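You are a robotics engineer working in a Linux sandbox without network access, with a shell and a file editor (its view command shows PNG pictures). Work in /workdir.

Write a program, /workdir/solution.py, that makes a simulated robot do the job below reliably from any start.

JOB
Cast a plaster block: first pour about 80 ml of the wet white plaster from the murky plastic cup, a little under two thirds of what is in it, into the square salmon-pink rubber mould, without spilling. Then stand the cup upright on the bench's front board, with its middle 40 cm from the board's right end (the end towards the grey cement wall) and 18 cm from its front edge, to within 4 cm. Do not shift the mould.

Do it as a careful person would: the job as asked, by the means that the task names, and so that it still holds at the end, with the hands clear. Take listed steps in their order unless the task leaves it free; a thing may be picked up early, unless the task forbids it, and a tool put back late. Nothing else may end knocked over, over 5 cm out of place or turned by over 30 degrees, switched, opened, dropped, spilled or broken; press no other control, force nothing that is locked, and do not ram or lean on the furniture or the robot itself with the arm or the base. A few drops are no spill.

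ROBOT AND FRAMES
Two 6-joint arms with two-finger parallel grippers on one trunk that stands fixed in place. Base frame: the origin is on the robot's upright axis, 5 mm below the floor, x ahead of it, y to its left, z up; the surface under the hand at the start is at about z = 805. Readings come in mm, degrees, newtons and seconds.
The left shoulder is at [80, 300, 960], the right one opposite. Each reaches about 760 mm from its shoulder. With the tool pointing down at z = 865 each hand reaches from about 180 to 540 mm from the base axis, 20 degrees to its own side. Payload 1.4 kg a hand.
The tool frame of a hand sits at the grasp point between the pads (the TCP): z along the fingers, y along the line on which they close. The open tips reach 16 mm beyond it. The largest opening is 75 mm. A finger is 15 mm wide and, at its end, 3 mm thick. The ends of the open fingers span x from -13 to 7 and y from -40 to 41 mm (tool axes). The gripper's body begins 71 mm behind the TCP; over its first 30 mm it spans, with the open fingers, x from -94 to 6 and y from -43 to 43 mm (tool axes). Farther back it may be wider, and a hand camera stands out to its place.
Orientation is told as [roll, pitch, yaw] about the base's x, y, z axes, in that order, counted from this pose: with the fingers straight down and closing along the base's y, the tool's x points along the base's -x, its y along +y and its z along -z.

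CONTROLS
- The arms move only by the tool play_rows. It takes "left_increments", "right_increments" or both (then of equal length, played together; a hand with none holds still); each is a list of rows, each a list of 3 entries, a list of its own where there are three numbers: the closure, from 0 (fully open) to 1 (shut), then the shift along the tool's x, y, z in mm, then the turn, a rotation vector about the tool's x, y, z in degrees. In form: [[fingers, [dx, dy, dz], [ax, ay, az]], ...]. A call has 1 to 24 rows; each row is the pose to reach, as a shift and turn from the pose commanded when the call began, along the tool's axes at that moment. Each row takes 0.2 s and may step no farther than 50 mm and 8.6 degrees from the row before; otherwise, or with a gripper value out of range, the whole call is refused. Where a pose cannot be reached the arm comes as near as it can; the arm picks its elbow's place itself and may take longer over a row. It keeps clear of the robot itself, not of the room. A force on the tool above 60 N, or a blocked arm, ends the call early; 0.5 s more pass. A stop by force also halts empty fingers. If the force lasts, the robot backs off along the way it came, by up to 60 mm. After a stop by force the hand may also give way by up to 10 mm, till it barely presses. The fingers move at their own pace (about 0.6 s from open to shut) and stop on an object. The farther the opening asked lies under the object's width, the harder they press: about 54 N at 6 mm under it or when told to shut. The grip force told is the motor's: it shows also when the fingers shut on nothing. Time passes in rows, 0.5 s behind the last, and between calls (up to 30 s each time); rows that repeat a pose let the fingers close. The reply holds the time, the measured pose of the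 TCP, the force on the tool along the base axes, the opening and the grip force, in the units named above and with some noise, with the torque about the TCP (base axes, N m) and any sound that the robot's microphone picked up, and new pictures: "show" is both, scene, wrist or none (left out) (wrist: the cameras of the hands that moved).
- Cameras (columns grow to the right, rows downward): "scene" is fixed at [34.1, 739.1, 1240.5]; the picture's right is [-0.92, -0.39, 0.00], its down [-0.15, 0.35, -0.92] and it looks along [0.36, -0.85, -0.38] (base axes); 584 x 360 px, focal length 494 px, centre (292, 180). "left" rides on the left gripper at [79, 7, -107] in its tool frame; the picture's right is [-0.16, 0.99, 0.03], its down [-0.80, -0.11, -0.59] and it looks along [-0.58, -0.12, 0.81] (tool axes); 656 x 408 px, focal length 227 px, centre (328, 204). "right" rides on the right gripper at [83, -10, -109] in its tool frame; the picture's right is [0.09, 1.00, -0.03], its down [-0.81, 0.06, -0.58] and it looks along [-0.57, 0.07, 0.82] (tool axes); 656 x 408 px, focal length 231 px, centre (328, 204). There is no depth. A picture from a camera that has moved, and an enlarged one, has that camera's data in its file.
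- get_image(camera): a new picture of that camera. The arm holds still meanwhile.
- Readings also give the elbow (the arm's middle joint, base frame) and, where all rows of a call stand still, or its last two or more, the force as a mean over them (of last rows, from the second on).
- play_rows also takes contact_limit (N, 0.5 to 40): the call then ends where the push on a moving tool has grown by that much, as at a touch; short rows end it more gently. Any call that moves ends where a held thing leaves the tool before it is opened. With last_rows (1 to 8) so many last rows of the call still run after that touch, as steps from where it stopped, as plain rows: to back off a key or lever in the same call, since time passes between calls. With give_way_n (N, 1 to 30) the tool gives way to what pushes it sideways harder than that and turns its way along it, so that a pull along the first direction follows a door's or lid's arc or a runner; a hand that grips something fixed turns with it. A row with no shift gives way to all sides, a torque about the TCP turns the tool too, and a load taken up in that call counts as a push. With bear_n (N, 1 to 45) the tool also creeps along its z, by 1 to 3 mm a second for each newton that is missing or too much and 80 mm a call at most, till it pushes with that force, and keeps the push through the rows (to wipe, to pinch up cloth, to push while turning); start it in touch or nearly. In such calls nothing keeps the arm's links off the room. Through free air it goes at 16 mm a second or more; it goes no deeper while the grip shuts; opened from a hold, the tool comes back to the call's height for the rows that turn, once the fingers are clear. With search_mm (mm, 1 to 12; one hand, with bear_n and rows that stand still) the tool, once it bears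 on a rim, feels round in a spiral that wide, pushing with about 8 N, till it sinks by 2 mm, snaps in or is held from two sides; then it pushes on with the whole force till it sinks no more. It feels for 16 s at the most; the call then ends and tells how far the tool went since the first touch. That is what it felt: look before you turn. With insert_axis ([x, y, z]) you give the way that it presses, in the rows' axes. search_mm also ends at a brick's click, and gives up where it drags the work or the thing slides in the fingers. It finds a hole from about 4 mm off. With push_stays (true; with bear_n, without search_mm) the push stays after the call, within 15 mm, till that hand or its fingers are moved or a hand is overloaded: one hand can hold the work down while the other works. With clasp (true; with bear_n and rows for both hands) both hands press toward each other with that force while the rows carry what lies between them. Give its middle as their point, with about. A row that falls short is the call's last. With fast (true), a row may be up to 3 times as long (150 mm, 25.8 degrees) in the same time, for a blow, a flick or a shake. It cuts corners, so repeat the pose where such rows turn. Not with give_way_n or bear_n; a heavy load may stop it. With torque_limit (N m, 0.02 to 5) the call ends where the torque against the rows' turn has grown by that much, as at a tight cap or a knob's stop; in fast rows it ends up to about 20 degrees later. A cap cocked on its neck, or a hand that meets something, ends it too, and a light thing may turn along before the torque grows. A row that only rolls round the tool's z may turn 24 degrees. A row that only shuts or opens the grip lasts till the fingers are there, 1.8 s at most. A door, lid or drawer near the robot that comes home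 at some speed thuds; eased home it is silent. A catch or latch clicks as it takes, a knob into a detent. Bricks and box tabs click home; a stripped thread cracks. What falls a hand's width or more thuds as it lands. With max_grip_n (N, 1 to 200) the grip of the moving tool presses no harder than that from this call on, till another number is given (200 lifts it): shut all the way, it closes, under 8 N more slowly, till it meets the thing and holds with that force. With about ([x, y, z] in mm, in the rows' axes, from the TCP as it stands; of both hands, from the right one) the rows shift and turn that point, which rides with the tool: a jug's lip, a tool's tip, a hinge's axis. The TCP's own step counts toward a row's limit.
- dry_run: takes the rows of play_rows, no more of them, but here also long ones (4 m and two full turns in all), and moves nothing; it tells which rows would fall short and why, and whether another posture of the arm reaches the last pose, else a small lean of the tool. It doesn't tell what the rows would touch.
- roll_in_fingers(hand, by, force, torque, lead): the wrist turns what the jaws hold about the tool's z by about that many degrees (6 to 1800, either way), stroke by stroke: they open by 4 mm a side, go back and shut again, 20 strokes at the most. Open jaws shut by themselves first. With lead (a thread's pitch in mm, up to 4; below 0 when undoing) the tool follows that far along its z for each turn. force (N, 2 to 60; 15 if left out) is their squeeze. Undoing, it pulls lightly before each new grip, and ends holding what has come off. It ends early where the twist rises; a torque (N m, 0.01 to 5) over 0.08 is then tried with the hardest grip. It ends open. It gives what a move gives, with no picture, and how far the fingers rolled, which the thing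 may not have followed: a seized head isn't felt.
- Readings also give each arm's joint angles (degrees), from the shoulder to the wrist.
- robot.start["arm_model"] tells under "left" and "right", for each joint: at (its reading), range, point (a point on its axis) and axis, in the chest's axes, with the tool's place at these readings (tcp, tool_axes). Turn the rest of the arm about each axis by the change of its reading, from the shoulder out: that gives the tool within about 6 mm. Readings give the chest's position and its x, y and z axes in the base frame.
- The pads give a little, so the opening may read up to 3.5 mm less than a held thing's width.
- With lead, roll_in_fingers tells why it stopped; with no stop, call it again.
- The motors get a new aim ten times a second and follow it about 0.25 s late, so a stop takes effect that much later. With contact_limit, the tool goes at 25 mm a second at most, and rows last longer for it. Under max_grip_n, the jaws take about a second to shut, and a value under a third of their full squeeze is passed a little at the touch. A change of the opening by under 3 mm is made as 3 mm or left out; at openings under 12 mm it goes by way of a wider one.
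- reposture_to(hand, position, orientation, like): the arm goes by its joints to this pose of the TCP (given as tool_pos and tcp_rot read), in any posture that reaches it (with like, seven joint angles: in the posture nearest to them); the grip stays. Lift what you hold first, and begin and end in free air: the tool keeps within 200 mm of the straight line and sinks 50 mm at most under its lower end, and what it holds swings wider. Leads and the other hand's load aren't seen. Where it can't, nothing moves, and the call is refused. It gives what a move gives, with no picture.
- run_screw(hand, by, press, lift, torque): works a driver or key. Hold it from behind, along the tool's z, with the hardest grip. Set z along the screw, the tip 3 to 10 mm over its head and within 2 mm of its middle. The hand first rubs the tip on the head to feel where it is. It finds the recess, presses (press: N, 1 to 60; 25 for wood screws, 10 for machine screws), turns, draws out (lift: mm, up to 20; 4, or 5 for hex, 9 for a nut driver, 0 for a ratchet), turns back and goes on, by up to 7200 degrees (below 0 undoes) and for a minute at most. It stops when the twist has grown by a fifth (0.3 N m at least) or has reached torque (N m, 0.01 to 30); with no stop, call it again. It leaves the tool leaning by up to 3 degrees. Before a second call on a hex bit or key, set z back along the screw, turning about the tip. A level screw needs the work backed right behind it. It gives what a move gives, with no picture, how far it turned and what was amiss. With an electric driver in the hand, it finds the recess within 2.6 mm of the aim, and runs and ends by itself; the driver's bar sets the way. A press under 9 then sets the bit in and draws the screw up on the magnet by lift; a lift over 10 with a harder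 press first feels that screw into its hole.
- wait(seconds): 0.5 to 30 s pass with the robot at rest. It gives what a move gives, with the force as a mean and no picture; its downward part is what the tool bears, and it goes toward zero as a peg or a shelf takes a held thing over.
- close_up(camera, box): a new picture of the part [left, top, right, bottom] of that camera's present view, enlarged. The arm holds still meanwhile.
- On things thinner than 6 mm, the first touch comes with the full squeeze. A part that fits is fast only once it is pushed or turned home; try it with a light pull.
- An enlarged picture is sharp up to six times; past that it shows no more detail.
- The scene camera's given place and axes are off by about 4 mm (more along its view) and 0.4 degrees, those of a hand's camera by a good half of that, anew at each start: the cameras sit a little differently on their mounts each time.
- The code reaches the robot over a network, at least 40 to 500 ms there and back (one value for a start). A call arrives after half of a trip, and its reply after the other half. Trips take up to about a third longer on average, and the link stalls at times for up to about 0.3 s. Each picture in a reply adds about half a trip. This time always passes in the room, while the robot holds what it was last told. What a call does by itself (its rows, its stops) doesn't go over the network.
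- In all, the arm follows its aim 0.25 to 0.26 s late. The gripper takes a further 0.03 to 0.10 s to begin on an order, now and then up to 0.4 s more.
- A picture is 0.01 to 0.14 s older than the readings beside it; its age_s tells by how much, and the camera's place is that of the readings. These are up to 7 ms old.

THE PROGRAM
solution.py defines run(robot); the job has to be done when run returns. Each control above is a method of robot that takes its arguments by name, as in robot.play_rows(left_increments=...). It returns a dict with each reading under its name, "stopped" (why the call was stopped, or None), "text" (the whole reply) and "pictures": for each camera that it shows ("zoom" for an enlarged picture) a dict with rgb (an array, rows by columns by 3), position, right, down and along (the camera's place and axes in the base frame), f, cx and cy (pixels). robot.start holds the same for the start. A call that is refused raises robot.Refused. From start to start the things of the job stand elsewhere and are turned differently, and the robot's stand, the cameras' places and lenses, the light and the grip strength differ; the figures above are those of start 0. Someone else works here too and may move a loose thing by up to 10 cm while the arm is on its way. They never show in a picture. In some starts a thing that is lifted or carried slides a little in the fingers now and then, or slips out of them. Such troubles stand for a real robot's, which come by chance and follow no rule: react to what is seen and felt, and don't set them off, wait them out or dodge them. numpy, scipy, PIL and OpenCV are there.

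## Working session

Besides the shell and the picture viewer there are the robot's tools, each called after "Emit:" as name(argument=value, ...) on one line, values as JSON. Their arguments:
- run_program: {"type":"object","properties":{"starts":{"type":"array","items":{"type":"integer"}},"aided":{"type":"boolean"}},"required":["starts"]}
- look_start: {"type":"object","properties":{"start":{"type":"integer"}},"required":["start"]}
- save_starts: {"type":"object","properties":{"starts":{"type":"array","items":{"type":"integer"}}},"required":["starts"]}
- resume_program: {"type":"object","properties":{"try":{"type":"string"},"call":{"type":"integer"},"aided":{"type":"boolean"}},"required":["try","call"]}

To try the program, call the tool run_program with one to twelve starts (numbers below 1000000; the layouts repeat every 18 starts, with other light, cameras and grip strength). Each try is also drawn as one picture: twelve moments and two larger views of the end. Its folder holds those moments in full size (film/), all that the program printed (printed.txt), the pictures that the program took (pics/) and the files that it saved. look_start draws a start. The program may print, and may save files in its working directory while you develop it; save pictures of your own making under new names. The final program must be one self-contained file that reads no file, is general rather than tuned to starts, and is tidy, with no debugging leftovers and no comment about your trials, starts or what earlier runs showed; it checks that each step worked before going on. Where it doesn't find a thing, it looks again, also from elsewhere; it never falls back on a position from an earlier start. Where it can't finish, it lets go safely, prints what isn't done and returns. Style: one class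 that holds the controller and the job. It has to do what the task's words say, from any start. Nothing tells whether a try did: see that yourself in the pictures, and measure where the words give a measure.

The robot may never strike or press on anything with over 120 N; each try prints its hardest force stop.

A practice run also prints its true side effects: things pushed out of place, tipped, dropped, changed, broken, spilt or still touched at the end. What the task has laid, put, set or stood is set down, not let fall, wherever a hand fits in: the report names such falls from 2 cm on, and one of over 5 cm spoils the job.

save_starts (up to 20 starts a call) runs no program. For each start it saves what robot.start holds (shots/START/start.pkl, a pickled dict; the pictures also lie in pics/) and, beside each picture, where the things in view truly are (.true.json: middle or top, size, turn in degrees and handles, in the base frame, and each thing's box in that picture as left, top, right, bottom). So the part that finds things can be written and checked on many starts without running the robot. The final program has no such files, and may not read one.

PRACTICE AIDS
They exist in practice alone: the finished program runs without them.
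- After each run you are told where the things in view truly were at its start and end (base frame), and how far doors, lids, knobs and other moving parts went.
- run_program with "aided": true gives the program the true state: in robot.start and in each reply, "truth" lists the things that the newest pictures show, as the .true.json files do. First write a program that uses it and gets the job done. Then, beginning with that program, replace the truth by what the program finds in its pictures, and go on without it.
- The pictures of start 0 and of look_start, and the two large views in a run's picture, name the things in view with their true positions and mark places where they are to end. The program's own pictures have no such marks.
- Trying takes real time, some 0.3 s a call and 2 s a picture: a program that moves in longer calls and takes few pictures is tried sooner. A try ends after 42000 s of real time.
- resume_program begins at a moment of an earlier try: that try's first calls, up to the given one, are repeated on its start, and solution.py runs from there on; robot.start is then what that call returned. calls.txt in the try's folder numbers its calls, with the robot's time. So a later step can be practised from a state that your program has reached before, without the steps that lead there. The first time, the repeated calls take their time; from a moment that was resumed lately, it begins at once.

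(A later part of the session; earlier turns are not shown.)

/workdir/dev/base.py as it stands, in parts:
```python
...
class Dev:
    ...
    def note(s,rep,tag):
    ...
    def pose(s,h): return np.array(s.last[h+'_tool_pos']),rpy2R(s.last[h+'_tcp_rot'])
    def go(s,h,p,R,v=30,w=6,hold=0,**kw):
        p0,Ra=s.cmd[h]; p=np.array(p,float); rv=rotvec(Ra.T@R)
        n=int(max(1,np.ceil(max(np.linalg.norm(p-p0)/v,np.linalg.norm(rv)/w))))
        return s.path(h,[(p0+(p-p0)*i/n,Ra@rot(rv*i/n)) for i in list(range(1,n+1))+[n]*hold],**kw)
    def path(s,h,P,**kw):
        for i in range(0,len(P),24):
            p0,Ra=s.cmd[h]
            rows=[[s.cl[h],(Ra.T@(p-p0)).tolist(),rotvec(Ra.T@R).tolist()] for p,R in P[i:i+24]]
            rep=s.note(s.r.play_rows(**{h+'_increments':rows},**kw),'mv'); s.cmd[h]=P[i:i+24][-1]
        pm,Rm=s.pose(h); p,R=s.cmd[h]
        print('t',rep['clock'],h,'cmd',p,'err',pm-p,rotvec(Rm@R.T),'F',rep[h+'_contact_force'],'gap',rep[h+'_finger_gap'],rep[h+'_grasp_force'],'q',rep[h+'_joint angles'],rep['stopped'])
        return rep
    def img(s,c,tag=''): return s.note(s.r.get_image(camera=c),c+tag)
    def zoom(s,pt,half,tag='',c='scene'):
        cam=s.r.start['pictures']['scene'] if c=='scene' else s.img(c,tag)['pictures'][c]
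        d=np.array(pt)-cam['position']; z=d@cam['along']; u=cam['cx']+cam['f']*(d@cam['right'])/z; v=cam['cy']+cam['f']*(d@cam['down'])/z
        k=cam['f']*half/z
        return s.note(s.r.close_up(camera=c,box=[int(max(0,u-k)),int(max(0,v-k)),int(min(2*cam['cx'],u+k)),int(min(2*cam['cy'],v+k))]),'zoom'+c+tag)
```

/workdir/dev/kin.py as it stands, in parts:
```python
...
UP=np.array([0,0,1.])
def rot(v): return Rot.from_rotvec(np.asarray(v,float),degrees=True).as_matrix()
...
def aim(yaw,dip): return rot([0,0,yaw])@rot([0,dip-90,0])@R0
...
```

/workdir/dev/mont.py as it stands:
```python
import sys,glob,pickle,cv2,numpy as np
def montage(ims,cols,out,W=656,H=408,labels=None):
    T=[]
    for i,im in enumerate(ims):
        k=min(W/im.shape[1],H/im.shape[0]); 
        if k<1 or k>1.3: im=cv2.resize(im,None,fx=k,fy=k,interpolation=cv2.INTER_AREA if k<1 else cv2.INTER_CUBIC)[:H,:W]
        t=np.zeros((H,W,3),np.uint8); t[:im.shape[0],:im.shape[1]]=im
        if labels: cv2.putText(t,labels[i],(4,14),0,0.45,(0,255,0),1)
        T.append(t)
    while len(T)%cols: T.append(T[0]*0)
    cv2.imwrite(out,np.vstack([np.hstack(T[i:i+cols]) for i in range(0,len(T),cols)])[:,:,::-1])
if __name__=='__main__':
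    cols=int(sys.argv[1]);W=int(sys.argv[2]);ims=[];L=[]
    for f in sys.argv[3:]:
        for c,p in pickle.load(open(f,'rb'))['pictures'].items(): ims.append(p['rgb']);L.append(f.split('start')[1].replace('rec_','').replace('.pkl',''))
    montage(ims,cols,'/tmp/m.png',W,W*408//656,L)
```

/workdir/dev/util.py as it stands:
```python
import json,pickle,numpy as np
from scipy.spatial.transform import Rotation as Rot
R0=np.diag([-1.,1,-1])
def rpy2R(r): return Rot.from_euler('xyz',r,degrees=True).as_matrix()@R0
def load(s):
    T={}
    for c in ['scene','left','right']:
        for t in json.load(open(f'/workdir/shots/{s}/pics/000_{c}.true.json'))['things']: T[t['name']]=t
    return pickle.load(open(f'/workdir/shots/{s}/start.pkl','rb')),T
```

View /tmp/m.png

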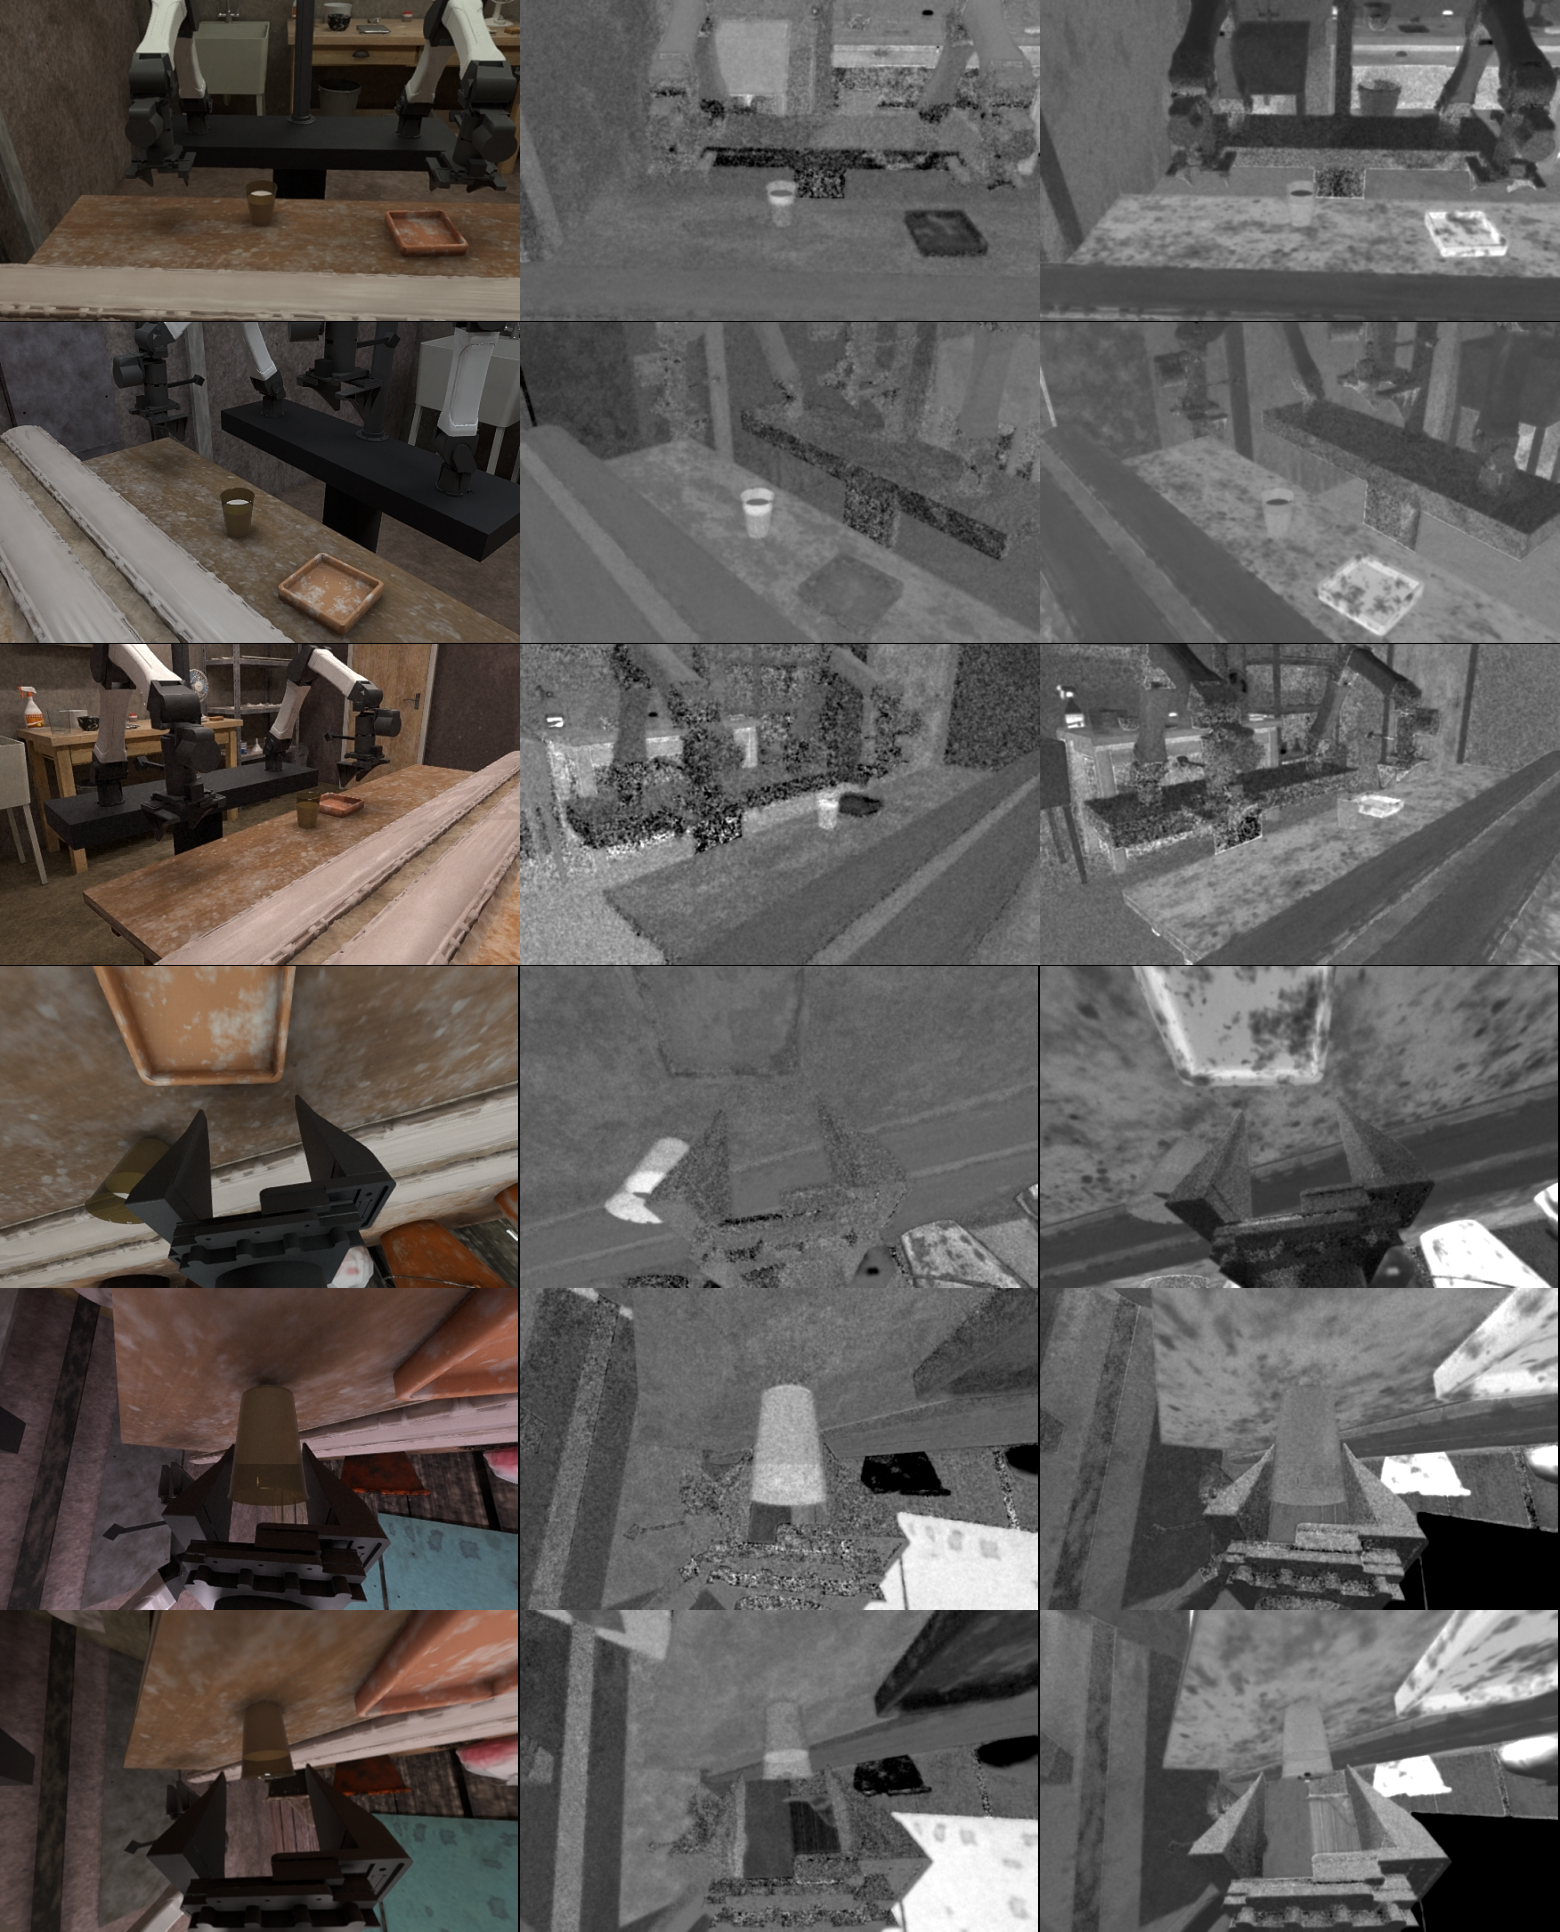

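```bash
cd /workdir/dev; cat >> base.py <<'EOF'
    def off(s,h):
        pm,Rm=s.pose(h); p,R=s.cmd[h]; return p-pm,R@Rm.T
    def goc(s,h,p,R,n=1,**kw):
        for i in range(n):
            dp,dR=s.off(h); rep=s.go(h,np.array(p)+dp,dR@R,**kw)
        return rep
    def pathc(s,h,P,**kw):
        dp,dR=s.off(h); return s.path(h,[(p+dp,dR@R) for p,R in P],**kw)
    def tr(s):
        for k in ('murky plastic cup','square block mould'): print('    ',{a:b for a,b in s.T[k].items() if a not in('name','size')},end='')
        print()
EOF
cat > e3.py <<'EOF'
def run(robot):
    d=Dev(robot); CUP='murky plastic cup'
    c=np.array(d.T[CUP]['centre']); m=np.array(d.T['square block mould']['centre'])
    z0=m[2]-14
    print(robot.dry_run(left_increments=[[0,[0,0,-40],[0,0,0]],[0,[0,0,-400],[0,0,0]]]).get('text'))
    p,R=d.pose('left')
    d.go('left',[p[0],p[1],990],R)
    yaw=np.degrees(np.arctan2(c[1]-300,c[0]-60)); f=rot([0,0,yaw])@[1,0,0]
    dip=37;H=33;R=aim(yaw,dip); g=np.r_[c[:2],z0+H]
    d.go('left',g-70*f+[0,0,80],R); d.img('left')
    c=np.array(d.T[CUP]['centre']); g=np.r_[c[:2],z0+H]
    d.go('left',g-60*f+[0,0,3],R,v=15); d.img('left')
    d.goc('left',g-1*f,R,v=8); d.img('left')
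    d.cl['left']=1
    d.go('left',*d.cmd['left'],hold=6,max_grip_n=25); d.img('left'); d.zoom(c,120); d.tr()
    d.goc('left',g+[0,0,40],R,v=8); d.goc('left',g+[0,0,60],R,v=8);d.zoom(g+[0,0,65],70,'','left'); d.tr()
    m=np.array(d.T['square block mould']['centre'])
    ym=np.degrees(np.arctan2(m[1]-300,m[0]-60)); dy=20; phi=62
    Rg=aim(ym+dy,dip); u=rot([0,0,ym+dy+phi])@[1,0,0]; ax=np.cross(UP,u)
    def P(t):
        Q=rot(ax*t); lip=m+[0,0,14+22+85*np.cos(np.radians(t))-9*np.sin(np.radians(t))]-15*u
        return lip-Q@(34*u+(85-H)*UP),Q@Rg
    d.goc('left',*P(0),v=15); d.img('left'); d.tr()
    t0=0
    for t in [30,40,45,50,55,60,65,70]:
        rep=d.pathc('left',[P(x) for x in np.linspace(t0,t,int((t-t0)/2.5)+1)[1:]]); t0=t
        if t==60: print(rep['text'])
        d.zoom(m+[0,0,50],130,f'{t}')
        d.img('left',f'{t}'); d.tr()
        rep=d.note(robot.wait(seconds=3),'')
        d.zoom(m+[0,0,50],130,f'{t}b'); d.img('left',f'{t}b')
    d.pathc('left',[P(x) for x in np.linspace(t0,0,15)[1:]])
    d.img('left'); d.zoom(m+[0,0,50],130)
    b=d.T['right of the front board']; goal=np.array(b['top'])+rot([0,0,b['yaw']])@[-130.5,40,0]; print(goal)
    yaw=np.degrees(np.arctan2(goal[1]-300,goal[0]-60)); f=rot([0,0,yaw])@[1,0,0];R=aim(yaw,dip)
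    d.goc('left',goal+[0,0,H+55],R,v=20)
    d.goc('left',goal+[0,0,H+15],R,v=10)
    for h in range(7): d.go('left',d.cmd['left'][0]-[0,0,4],d.cmd['left'][1],v=8,hold=2); d.img('left'); d.tr()
    d.cl['left']=0
    d.go('left',*d.cmd['left'],hold=4)
    d.goc('left',goal+[0,0,H+5]-70*f,R,v=10); d.img('left')
    d.go('left',goal+[0,0,150]-90*f,R); d.img('scene')
EOF
cat kin.py base.py e3.py > ../solution.py
```

```text
(no output)
```

Emit:
run_program(starts=[36], aided=true)

```text
start 36: the program ran to its end; ended at 93 s after 89 calls; force stops 0; side effects: none; picture: runs/005_start36/film.png
truly, at the start (base frame, mm): murky plastic cup middle [398.0, 25.0, 847.0], turned 69.0 degrees; square block mould middle [434.0, 204.0, 819.0], turned 58.0 degrees; right of the front board top [433.0, -204.0, 805.0], turned -86.0 degrees; front cornice mould middle [587.0, 463.0, 821.0], turned -86.0 degrees; back cornice mould middle [746.0, 474.0, 821.0], turned -86.0 degrees
truly, at the end (base frame, mm): murky plastic cup middle [472.0, -80.0, 847.0], turned 65.0 degrees; square block mould middle [434.0, 204.0, 819.0], turned 58.0 degrees; right of the front board top [433.0, -204.0, 805.0], turned -86.0 degrees
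d [468.  -76.2 847.4] err [-1.3  2.7  0.5] [0.6 0.6 0.5] F [0.4, 0.9, 0.5] gap 59.8 24.4 q [42.7, 37.1, 0.0, 101.1, -11.1, 90.2, -0.3] None
     {'centre': [469.0, -76.0, 859.0], 'yaw': 63.0, 'tilt': 3, 'foot_top_z': [814.0, 903.0]}     {'centre': [434.0, 204.0, 819.0], 'yaw': 58.0, 'tilt': 0, 'foot_top_z': [805.0, 833.0]}
t 80.6 left cmd [468.  -76.2 843.4] err [-0.7  2.4  1.4] [0.6 0.6 0.5] F [-0.3, -0.8, 0.8] gap 59.8 24.5 q [42.6, 37.6, 0.0, 101.2, -11.7, 90.2, -0.3] None
     {'centre': [469.0, -76.0, 856.0], 'yaw': 63.0, 'tilt': 3, 'foot_top_z': [811.0, 900.0]}     {'centre': [434.0, 204.0, 819.0], 'yaw': 58.0, 'tilt': 0, 'foot_top_z': [805.0, 833.0]}
t 82.1 left cmd [468.  -76.2 839.4] err [-1.   2.7  1.2] [0.6 0.6 0.5] F [0.6, -0.2, 1.7] gap 59.8 24.3 q [42.6, 38.0, 0.0, 101.5, -12.4, 90.2, -0.3] None
     {'centre': [469.0, -76.0, 851.0], 'yaw': 64.0, 'tilt': 3, 'foot_top_z': [807.0, 896.0]}     {'centre': [434.0, 204.0, 819.0], 'yaw': 58.0, 'tilt': 0, 'foot_top_z': [805.0, 833.0]}
t 83.6 left cmd [468.  -76.2 835.4] err [-0.6  1.8  2. ] [0.3 0.3 0.4] F [0.6, -0.8, 1.3] gap 59.8 24.7 q [42.7, 38.5, 0.0, 101.9, -13.7, 90.1, -0.3] None
     {'centre': [469.0, -77.0, 849.0], 'yaw': 64.0, 'tilt': 3, 'foot_top_z': [804.0, 893.0]}     {'centre': [434.0, 204.0, 819.0], 'yaw': 58.0, 'tilt': 0, 'foot_top_z': [805.0, 833.0]}
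t 85.1 left cmd [468.  -76.2 831.4] err [1.1 0.2 5.7] [-0.2 -0.1  0.4] F [-0.3, 1.1, 2.2] gap 59.8 24.7 q [42.6, 38.8, 0.0, 102.0, -14.8, 90.1, -0.3] None
     {'centre': [471.0, -78.0, 849.0], 'yaw': 64.0, 'tilt': 3, 'foot_top_z': [804.0, 893.0]}     {'centre': [434.0, 204.0, 819.0], 'yaw': 58.0, 'tilt': 0, 'foot_top_z': [805.0, 833.0]}
t 86.7 left cmd [468.  -76.2 827.4] err [ 2.3 -1.3  9.9] [-0.6 -0.5  0.3] F [-0.8, 0.3, 2.5] gap 59.8 24.0 q [42.7, 39.1, 0.0, 102.0, -15.6, 90.0, -0.3] None
     {'centre': [471.0, -80.0, 849.0], 'yaw': 64.0, 'tilt': 3, 'foot_top_z': [804.0, 894.0]}     {'centre': [434.0, 204.0, 819.0], 'yaw': 58.0, 'tilt': 0, 'foot_top_z': [805.0, 833.0]}
t 88.8 left cmd [468.  -76.2 827.4] err [ 2.2 -1.2  9.5] [-0.7 -0.4  0.2] F [-0.5, -0.1, 3.1] gap 74.8 0.0 q [42.6, 39.1, 0.0, 102.1, -15.8, 89.7, -0.3] None
t 91.1 left cmd [410.  -22.4 833.5] err [-0.1  0.8 -5. ] [ 0.3  0.4 -0.1] F [3.2, -2.7, -1.8] gap 74.8 0.1 q [42.6, 27.1, 0.0, 123.2, -22.0, 89.9, -0.3] None
t 93.0 left cmd [397.5 -10.1 955. ] err [-0.3  1.9 -7. ] [ 0.6  0.4 -0.3] F [2.1, -0.1, -3.2] gap 74.8 0.0 q [42.3, 8.4, 0.0, 116.6, 2.7, 89.7, -0.4] None
```

```bash
cd /workdir; cut -c1-200 runs/005_start36/printed.txt | sed "s/     {'centre': \[434.*//" | grep -v '^right_\|^chest\|^left_' | head -48; python3 dev/mont.py 4 490 runs/005_start36/rec_*{30,40b,50,50b,60,60b,70,70b}.pkl
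```

```text
left hand would fall short: row 2 (row 2: joint 4 at its end (1 is at the shoulder); short by 277.0 mm and 0.0 degrees; no clear posture reaches the last pose from here)
t 1.6 left cmd [396.5 299.5 990. ] err [-1.2  0.  -5.5] [0.  0.9 0. ] F [-2.1, -0.1, -2.1] gap 75.0 0.1 q [0.3, 25.3, 0.0, 72.7, 83.0, 90.4, -0.3] None
t 4.4 left cmd [343.7  69.2 918. ] err [ 0.4 -0.6  3.6] [-0.6  0.1 -0. ] F [3.3, -1.0, 2.5] gap 75.0 0.0 q [38.9, -9.1, 0.0, 141.3, -5.5, 89.6, 0.3] None
t 6.5 left cmd [351.5  62.9 841. ] err [ 0.  -1.   3.4] [-0.5 -0.1 -0. ] F [-0.1, 0.7, 3.0] gap 75.0 0.0 q [39.1, 7.5, 0.0, 148.2, -29.0, 89.7, 0.2] None
t 9.1 left cmd [397.2  26.6 834.6] err [-1.5 -0.9  2.8] [-0.5 -0.2 -0. ] F [-2.5, 2.1, 1.6] gap 75.0 0.1 q [39.3, 18.9, 0.0, 134.8, -26.8, 90.1, 0.0] None
t 12.2 left cmd [397.2  26.6 834.6] err [-1.1 -0.4  1.9] [-0.4 -0.2  0. ] F [-2.1, 1.7, 1.0] gap 61.0 22.6 q [39.3, 19.1, 0.0, 134.8, -26.9, 90.3, 0.0] None
     {'centre': [396.0, 23.0, 847.0], 'yaw': 69.0, 'tilt': 0, 'foot_top_z': [805.0, 890.0]}
t 14.5 left cmd [399.1  25.4 876.1] err [-10.8   8.1 -19.1] [2.2 2.9 0. ] F [0.5, 0.2, -6.1] gap 61.0 22.7 q [39.1, 13.8, 0.0, 131.9, -14.6, 90.0, -0.1] None
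t 16.5 left cmd [408.8  16.9 917.1] err [ -9.7   8.4 -21.6] [2.5 3.3 0.1] F [3.3, -3.5, -5.4] gap 61.0 22.4 q [39.0, 9.9, 0.0, 128.6, -11.0, 89.9, 0.0] None
     {'centre': [398.0, 21.0, 906.0], 'yaw': 69.0, 'tilt': 1, 'foot_top_z': [863.0, 949.0]}
t 19.5 left cmd [425.  150.3 909.6] err [ -7.4   1.  -12.3] [ 1.3  2.4 -1. ] F [2.4, -1.7, -2.6] gap 61.0 22.8 q [31.7, 2.4, 0.0, 135.9, -6.3, 117.8, 24.3] None
     {'centre': [418.0, 149.0, 909.0], 'yaw': 112.0, 'tilt': 3, 'foot_top_z': [865.0, 953.0]}
t 22.8 left cmd [414.6 137.9 908.4] err [-10.7   3.8 -14.6] [ 1.8  2.7 -0.3] F [3.8, -1.3, -2.6] gap 61.0 23.2 q [21.0, 0.1, 0.0, 135.9, -0.4, 91.1, 39.3] None
     {'centre': [407.0, 144.0, 903.0], 'yaw': 118.0, 'tilt': 30, 'foot_top_z': [842.0, 964.0]}
t 28.8 left cmd [416.2 131.  911. ] err [-11.1   4.8 -11.5] [ 2.   2.4 -0.2] F [-3.1, 0.0, -2.0] gap 61.0 22.4 q [16.9, 0.9, 0.0, 135.6, -1.4, 80.7, 43.1] None
     {'centre': [408.0, 139.0, 908.0], 'yaw': 121.0, 'tilt': 40, 'foot_top_z': [844.0, 971.0]}
t 34.4 left cmd [416.2 129.1 907.5] err [-8.7  4.1 -9.7] [ 1.9  2.  -0. ] F [1.5, -1.1, -1.0] gap 61.0 22.7 q [15.0, 2.6, 0.0, 135.6, -3.2, 75.8, 45.6] None
     {'centre': [411.0, 137.0, 905.0], 'yaw': 123.0, 'tilt': 45, 'foot_top_z': [841.0, 970.0]}
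t 40.2 left cmd [413.5 128.9 905.2] err [-6.8  3.2 -8. ] [1.7 1.9 0.2] F [1.2, -0.9, 0.7] gap 61.0 23.3 q [12.9, 3.9, 0.0, 136.1, -4.9, 70.5, 47.8] None
     {'centre': [410.0, 136.0, 904.0], 'yaw': 126.0, 'tilt': 51, 'foot_top_z': [840.0, 968.0]}
t 46.0 left cmd [411.4 129.4 902.4] err [-5.7  2.2 -7. ] [1.4 1.7 0.2] F [-2.8, -0.5, 1.2] gap 61.0 22.4 q [10.9, 5.6, 0.0, 136.6, -6.8, 65.4, 49.8] None
     {'centre': [409.0, 136.0, 902.0], 'yaw': 128.0, 'tilt': 56, 'foot_top_z': [838.0, 966.0]}
t 51.6 left cmd [410.5 130.7 900.1] err [-4.   2.  -5.4] [1.2 1.1 0.1] F [0.3, 0.1, 1.8] gap 60.7 22.8 q [8.9, 7.4, 0.0, 137.1, -9.3, 60.7, 51.8] None
clock: 51.6
left joints allow a turn about the tool's z of: [180.0, -60.0]
     {'centre': [410.0, 137.0, 900.0], 'yaw': 131.0, 'tilt': 60, 'foot_top_z': [837.0, 963.0]}
t 57.3 left cmd [408.8 131.3 896.9] err [-2.5  2.2 -4.1] [1.  0.7 0.4] F [0.7, -1.1, 1.4] gap 60.7 22.7 q [7.1, 9.6, 0.0, 137.7, -12.0, 56.0, 54.6] None
     {'centre': [410.0, 138.0, 897.0], 'yaw': 135.0, 'tilt': 65, 'foot_top_z': [835.0, 959.0]}
t 63.0 left cmd [408.3 132.  894.2] err [-2.6  0.9 -3.4] [1.2 0.8 0.1] F [2.6, 0.5, 1.0] gap 60.7 22.3 q [5.7, 12.1, 0.0, 137.6, -14.1, 51.5, 56.9] None
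     {'centre': [410.0, 137.0, 895.0], 'yaw': 139.0, 'tilt': 70, 'foot_top_z': [835.0, 955.0]}
t 71.3 left cmd [417.6 157.7 891.2] err [-2.7  0.7 -0.8] [-0.2  0.9 -0. ] F [-1.4, 1.3, 0.9] gap 60.5 21.1 q [30.8, 2.5, 0.0, 137.1, -6.7, 117.4, 24.7] None
[463.8 -71.  805. ]
t 74.8 left cmd [466.5 -71.8 893.8] err [-4.2  5.2 -2.4] [0.3 0.8 0.5] F [-5.3, 4.3, -0.1] gap 59.8 23.8 q [42.5, 30.8, 0.0, 100.0, -3.5, 90.6, -0.1] None
t 76.3 left cmd [468.  -76.2 855.4] err [-1.9  3.2  1.8] [0.6 0.6 0.5] F [-0.9, 0.6, 1.5] gap 59.8 23.5 q [42.7, 35.8, 0.0, 100.8, -9.5, 90.2, -0.3] None
t 77.6 left cmd [468.  -76.2 851.4] err [-1.6  3.   0.6] [0.7 0.7 0.5] F [-0.3, 0.6, 0.7] gap 59.8 23.9 q [42.7, 36.5, 0.0, 100.9, -10.2, 90.2, -0.3] None
     {'centre': [469.0, -76.0, 863.0], 'yaw': 63.0, 'tilt': 3, 'foot_top_z': [818.0, 908.0]}
t 79.1 left cmd [468.  -76.2 847.4] err [-1.3  2.7  0.5] [0.6 0.6 0.5] F [0.4, 0.9, 0.5] gap 59.8 24.4 q [42.7, 37.1, 0.0, 101.1, -11.1, 90.2, -0.3] None
     {'centre': [469.0, -76.0, 859.0], 'yaw': 63.0, 'tilt': 3, 'foot_top_z': [814.0, 903.0]}
t 80.6 left cmd [468.  -76.2 843.4] err [-0.7  2.4  1.4] [0.6 0.6 0.5] F [-0.3, -0.8, 0.8] gap 59.8 24.5 q [42.6, 37.6, 0.0, 101.2, -11.7, 90.2, -0.3] None
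     {'centre': [469.0, -76.0, 856.0], 'yaw': 63.0, 'tilt': 3, 'foot_top_z': [811.0, 900.0]}
t 82.1 left cmd [468.  -76.2 839.4] err [-1.   2.7  1.2] [0.6 0.6 0.5] F [0.6, -0.2, 1.7] gap 59.8 24.3 q [42.6, 38.0, 0.0, 101.5, -12.4, 90.2, -0.3] None
     {'centre': [469.0, -76.0, 851.0], 'yaw': 64.0, 'tilt': 3, 'foot_top_z': [807.0, 896.0]}
t 83.6 left cmd [468.  -76.2 835.4] err [-0.6  1.8  2. ] [0.3 0.3 0.4] F [0.6, -0.8, 1.3] gap 59.8 24.7 q [42.7, 38.5, 0.0, 101.9, -13.7, 90.1, -0.3] None
     {'centre': [469.0, -77.0, 849.0], 'yaw': 64.0, 'tilt': 3, 'foot_top_z': [804.0, 893.0]}
t 85.1 left cmd [468.  -76.2 831.4] err [1.1 0.2 5.7] [-0.2 -0.1  0.4] F [-0.3, 1.1, 2.2] gap 59.8 24.7 q [42.6, 38.8, 0.0, 102.0, -14.8, 90.1, -0.3] None
     {'centre': [471.0, -78.0, 849.0], 'yaw': 64.0, 'tilt': 3, 'foot_top_z': [804.0, 893.0]}
t 86.7 left cmd [468.  -76.2 827.4] err [ 2.3 -1.3  9.9] [-0.6 -0.5  0.3] F [-0.8, 0.3, 2.5] gap 59.8 24.0 q [42.7, 39.1, 0.0, 102.0, -15.6, 90.0, -0.3] None
     {'centre': [471.0, -80.0, 849.0], 'yaw': 64.0, 'tilt': 3, 'foot_top_z': [804.0, 894.0]}
```

View /tmp/m.png

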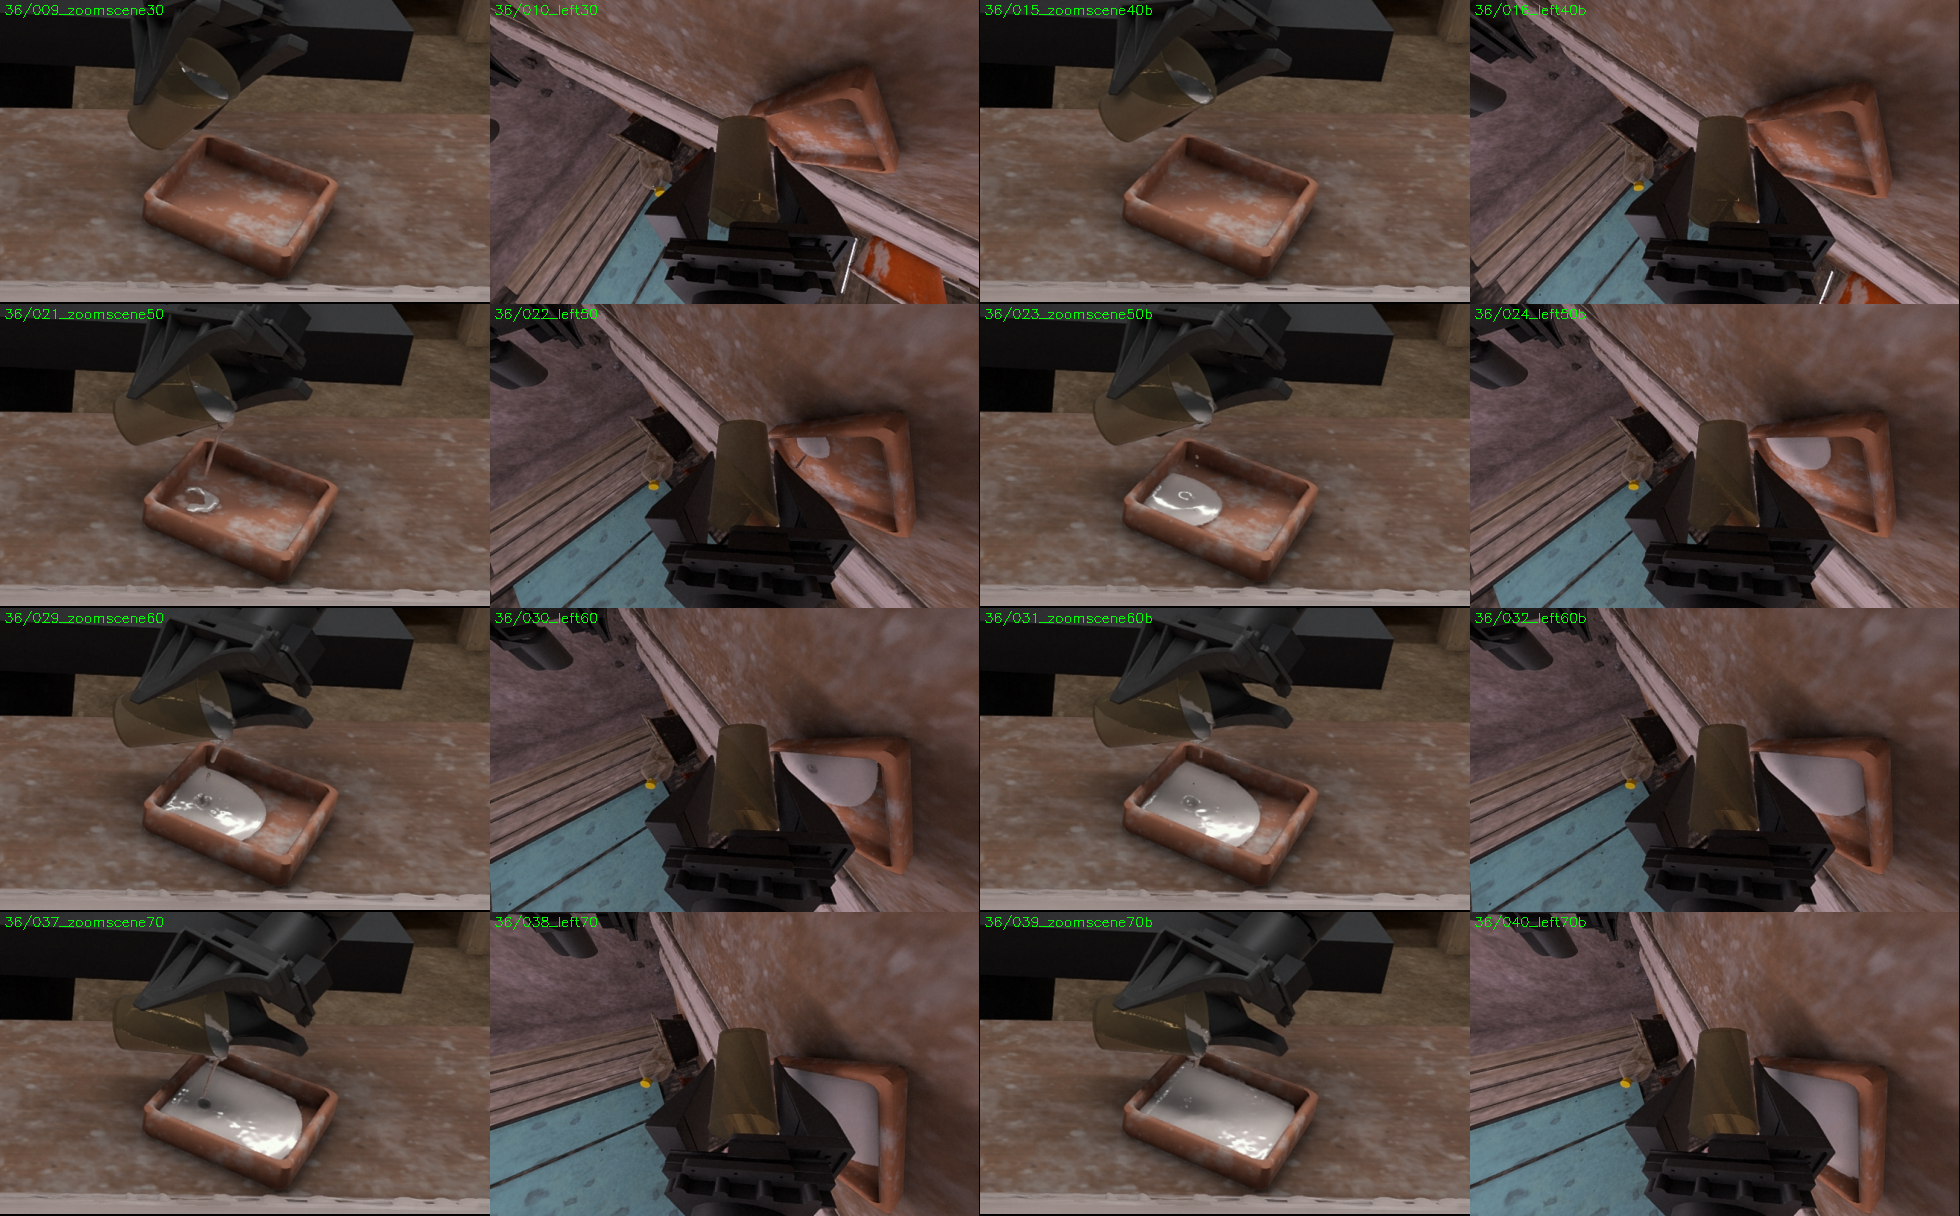

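```bash
cd /workdir/dev; python3 -c "
import pickle,cv2,numpy as np
ims=[]
for f in ['003_start18/rec_001_zoomscenecup','003_start36/rec_001_zoomscenecup']:
    r=pickle.load(open('../runs/'+f+'.pkl','rb'))['pictures']['zoom']['rgb'][:,170:440]
    ims.append(cv2.resize(np.clip(r*1.9,0,255).astype(np.uint8),None,fx=3,fy=3,interpolation=cv2.INTER_CUBIC))
cv2.imwrite('/tmp/m.png',np.hstack(ims)[:,:,::-1])
"
```

```text
(no output)
```

View /tmp/m.png

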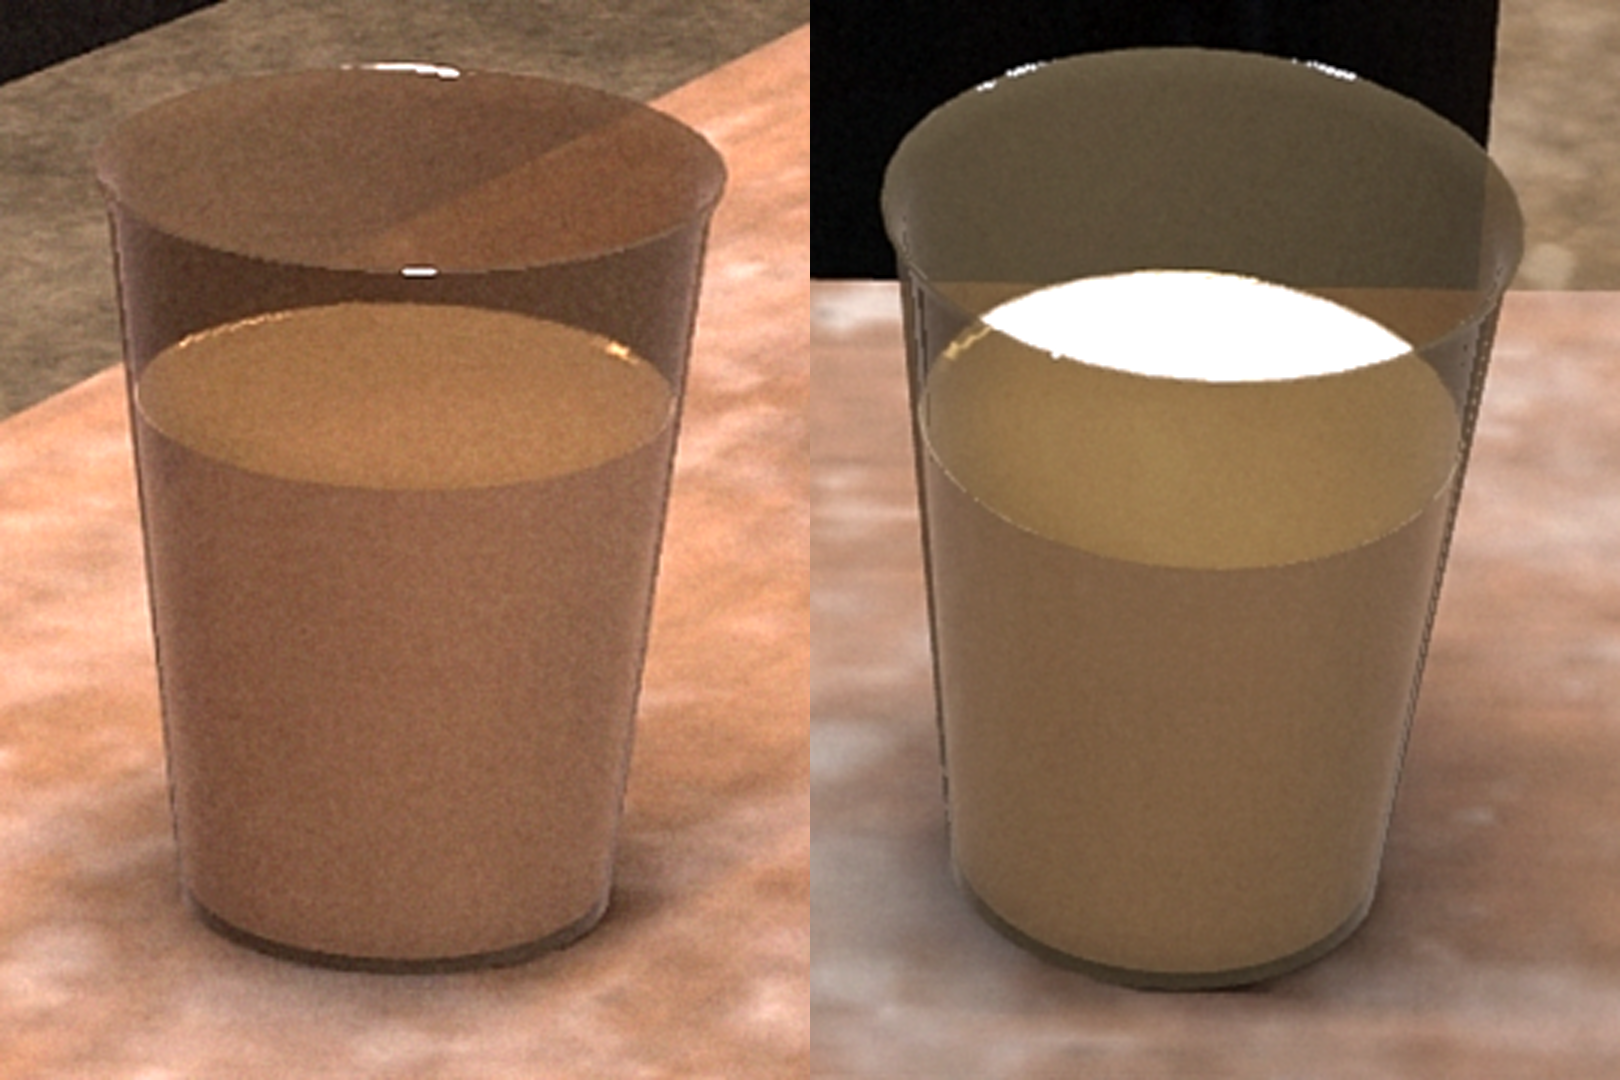

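```bash
cd /workdir/dev; ls ../runs/005_start36 | tail -14; python3 -c "
import pickle,cv2,numpy as np
ims=[]
for f in ['rec_041_left','rec_043_left','rec_050_left','rec_042_zoomscene']:
    r=list(pickle.load(open('../runs/005_start36/'+f+'.pkl','rb'))['pictures'].values())[0]['rgb']
    r=r[110:330,260:420] if 'left' in f else r[:220,150:350]
    ims.append(cv2.resize(np.clip(r*1.9,0,255).astype(np.uint8),None,fx=2.5,fy=2.5,interpolation=cv2.INTER_CUBIC))
cv2.imwrite('/tmp/m.png',np.hstack(ims)[:,:,::-1])
"
```

```text
rec_039_zoomscene70b.pkl
rec_040_left70b.pkl
rec_041_left.pkl
rec_042_zoomscene.pkl
rec_043_left.pkl
rec_044_left.pkl
rec_045_left.pkl
rec_046_left.pkl
rec_047_left.pkl
rec_048_left.pkl
rec_049_left.pkl
rec_050_left.pkl
rec_051_scene.pkl
solution.py
```

View /tmp/m.png

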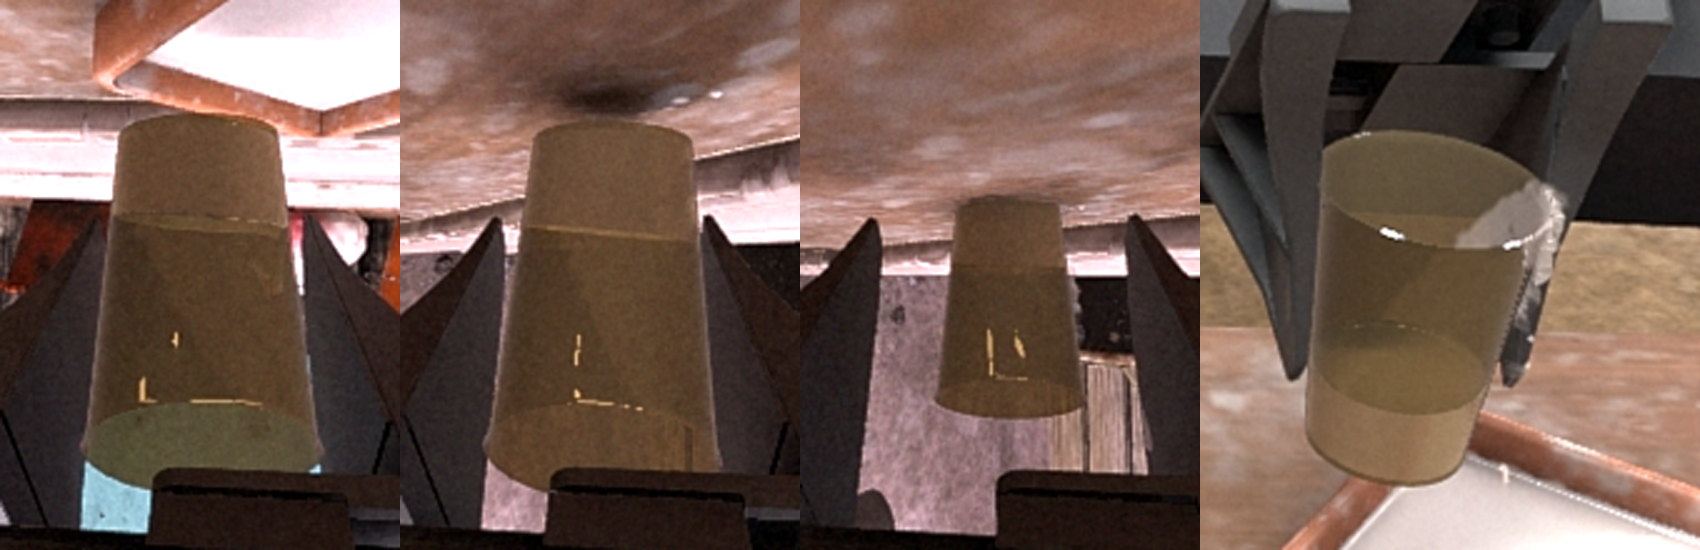

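Emit:
save_starts(starts=[1000,5003,54321,200001,777777,999999])

```text
shots/1000: start.pkl, pics/000_scene.true.json, pics/000_right.true.json, pics/000_left.true.json
shots/5003: start.pkl, pics/000_scene.true.json, pics/000_right.true.json, pics/000_left.true.json
shots/54321: start.pkl, pics/000_scene.true.json, pics/000_right.true.json, pics/000_left.true.json
shots/200001: start.pkl, pics/000_scene.true.json, pics/000_right.true.json, pics/000_left.true.json
shots/777777: start.pkl, pics/000_scene.true.json, pics/000_right.true.json, pics/000_left.true.json
shots/999999: start.pkl, pics/000_scene.true.json, pics/000_right.true.json, pics/000_left.true.json
```

```bash
cd /workdir/dev; python3 -c "
from util import *
for s in [1000,5003,54321,200001,777777,999999]:
    d,T=load(s);print(s,s%18,T['murky plastic cup'],T['square block mould']['size'],d['left_tool_pos'],d['left_tcp_rot'])
for s in [1,8,12]: d,T=load(s);print(d['left_tool_pos'],d['left_tcp_rot'],d['left_joint angles'],d['right_tool_pos'],d['right_tcp_rot'])
"; cat > e4.py <<'EOF'
def run(robot):
    d=Dev(robot); CUP='murky plastic cup'
    for h,y in (('left',190),('right',-300)):
        p,R=d.pose(h)
        if p[2]<950: d.go(h,[p[0]-20,p[1],985],R)
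        d.go(h,[370,y,995],aim(0,90))
    d.img('scene','S');d.img('left','S');d.img('right','S')
    c=np.array(d.T[CUP]['centre']); m=np.array(d.T['square block mould']['centre']); z0=m[2]-14
    d.zoom(c,60,'cup'); d.zoom(m,100,'mould')
    b=d.T['right of the front board']; B=rot([0,0,b['yaw']+90]); corner=np.array(b['top'])+B@[-140,-269.5,0]
    d.go('right',corner+B@[110,40,110],aim(0,90)); d.img('right','C')
    d.go('right',corner+B@[100,330,140],aim(0,90)); d.img('right','G')
    d.go('right',[330,-380,995],aim(0,90))
    ym=np.degrees(np.arctan2(m[1]-300,m[0]-60))
    d.go('left',m+[0,0,135],aim(ym,90)); d.img('left','M')
    c=np.array(d.T[CUP]['centre'])
    yaw=np.degrees(np.arctan2(c[1]-300,c[0]-60)); f=rot([0,0,yaw])@[1,0,0]
    R=aim(yaw,37); g=np.r_[c[:2],z0+33]
    d.go('left',g-75*f+[0,0,110],R); d.go('left',g-75*f+[0,0,85],R); d.zoom(c,75,'H','left')
    d.go('left',g-55*f+[0,0,25],R,v=15); d.zoom(c,70,'P','left')
EOF
cat kin.py base.py e4.py > ../solution.py
```

```text
1000 10 {'name': 'murky plastic cup', 'centre': [404.0, 30.0, 850.0], 'size': [69.0, 67.0, 85.0], 'yaw': 58.0, 'tilt': 0, 'foot_top_z': [808.0, 893.0], 'box': [610, 151, 656, 213]} [130.0, 130.0, 28.0] [393.2, 300.0, 888.4] [0.3, 0.9, -0.4]
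5003 17 {'name': 'murky plastic cup', 'centre': [418.0, 82.0, 840.0], 'size': [69.0, 67.0, 85.0], 'yaw': -162.0, 'tilt': 0, 'foot_top_z': [797.0, 883.0], 'box': [608, 157, 656, 223]} [130.0, 130.0, 28.0] [396.6, 299.6, 885.1] [-0.2, 0.0, -0.2]
54321 15 {'name': 'murky plastic cup', 'centre': [454.0, 6.0, 837.0], 'size': [69.0, 67.0, 85.0], 'yaw': -54.0, 'tilt': 0, 'foot_top_z': [795.0, 880.0], 'box': [582, 178, 656, 271]} [130.0, 130.0, 28.0] [237.0, 132.1, 1033.9] [-0.5, 0.3, -0.2]
200001 3 {'name': 'murky plastic cup', 'centre': [362.0, 24.0, 840.0], 'size': [69.0, 67.0, 85.0], 'yaw': 12.0, 'tilt': 0, 'foot_top_z': [798.0, 883.0], 'box': [634, 111, 656, 155]} [130.0, 130.0, 28.0] [394.1, 303.0, 890.4] [0.3, 0.6, 0.0]
777777 15 {'name': 'murky plastic cup', 'centre': [454.0, 6.0, 837.0], 'size': [69.0, 67.0, 85.0], 'yaw': -54.0, 'tilt': 0, 'foot_top_z': [795.0, 880.0], 'box': [516, 229, 656, 319]} [130.0, 130.0, 28.0] [239.5, 129.5, 1033.4] [-0.4, 0.3, -0.1]
999999 9 {'name': 'murky plastic cup', 'centre': [464.0, 72.0, 840.0], 'size': [69.0, 67.0, 85.0], 'yaw': 66.0, 'tilt': 0, 'foot_top_z': [797.0, 882.0], 'box': [633, 219, 656, 262]} [130.0, 130.0, 28.0] [231.5, 141.8, 1034.8] [-0.6, 0.0, -0.1]
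[241.3, 125.9, 1033.4] [-0.3, 0.1, -0.2] [37.5, 3.7, 0.0, 88.6, 87.6, 89.7, 37.3] [395.7, -303.3, 884.1] [-0.4, 0.2, 0.1]
[239.2, 131.5, 1032.8] [-0.4, 0.1, 0.0] [36.8, 2.5, 0.0, 90.0, 87.3, 89.6, 36.8] [243.6, -128.9, 1035.6] [0.5, -0.8, 0.0]
[285.0, 174.8, 1030.3] [0.4, 0.0, -0.1] [25.1, 6.5, 0.0, 86.2, 87.5, 90.3, 25.0] [257.0, -94.2, 1030.1] [0.2, -0.5, 0.1]
```

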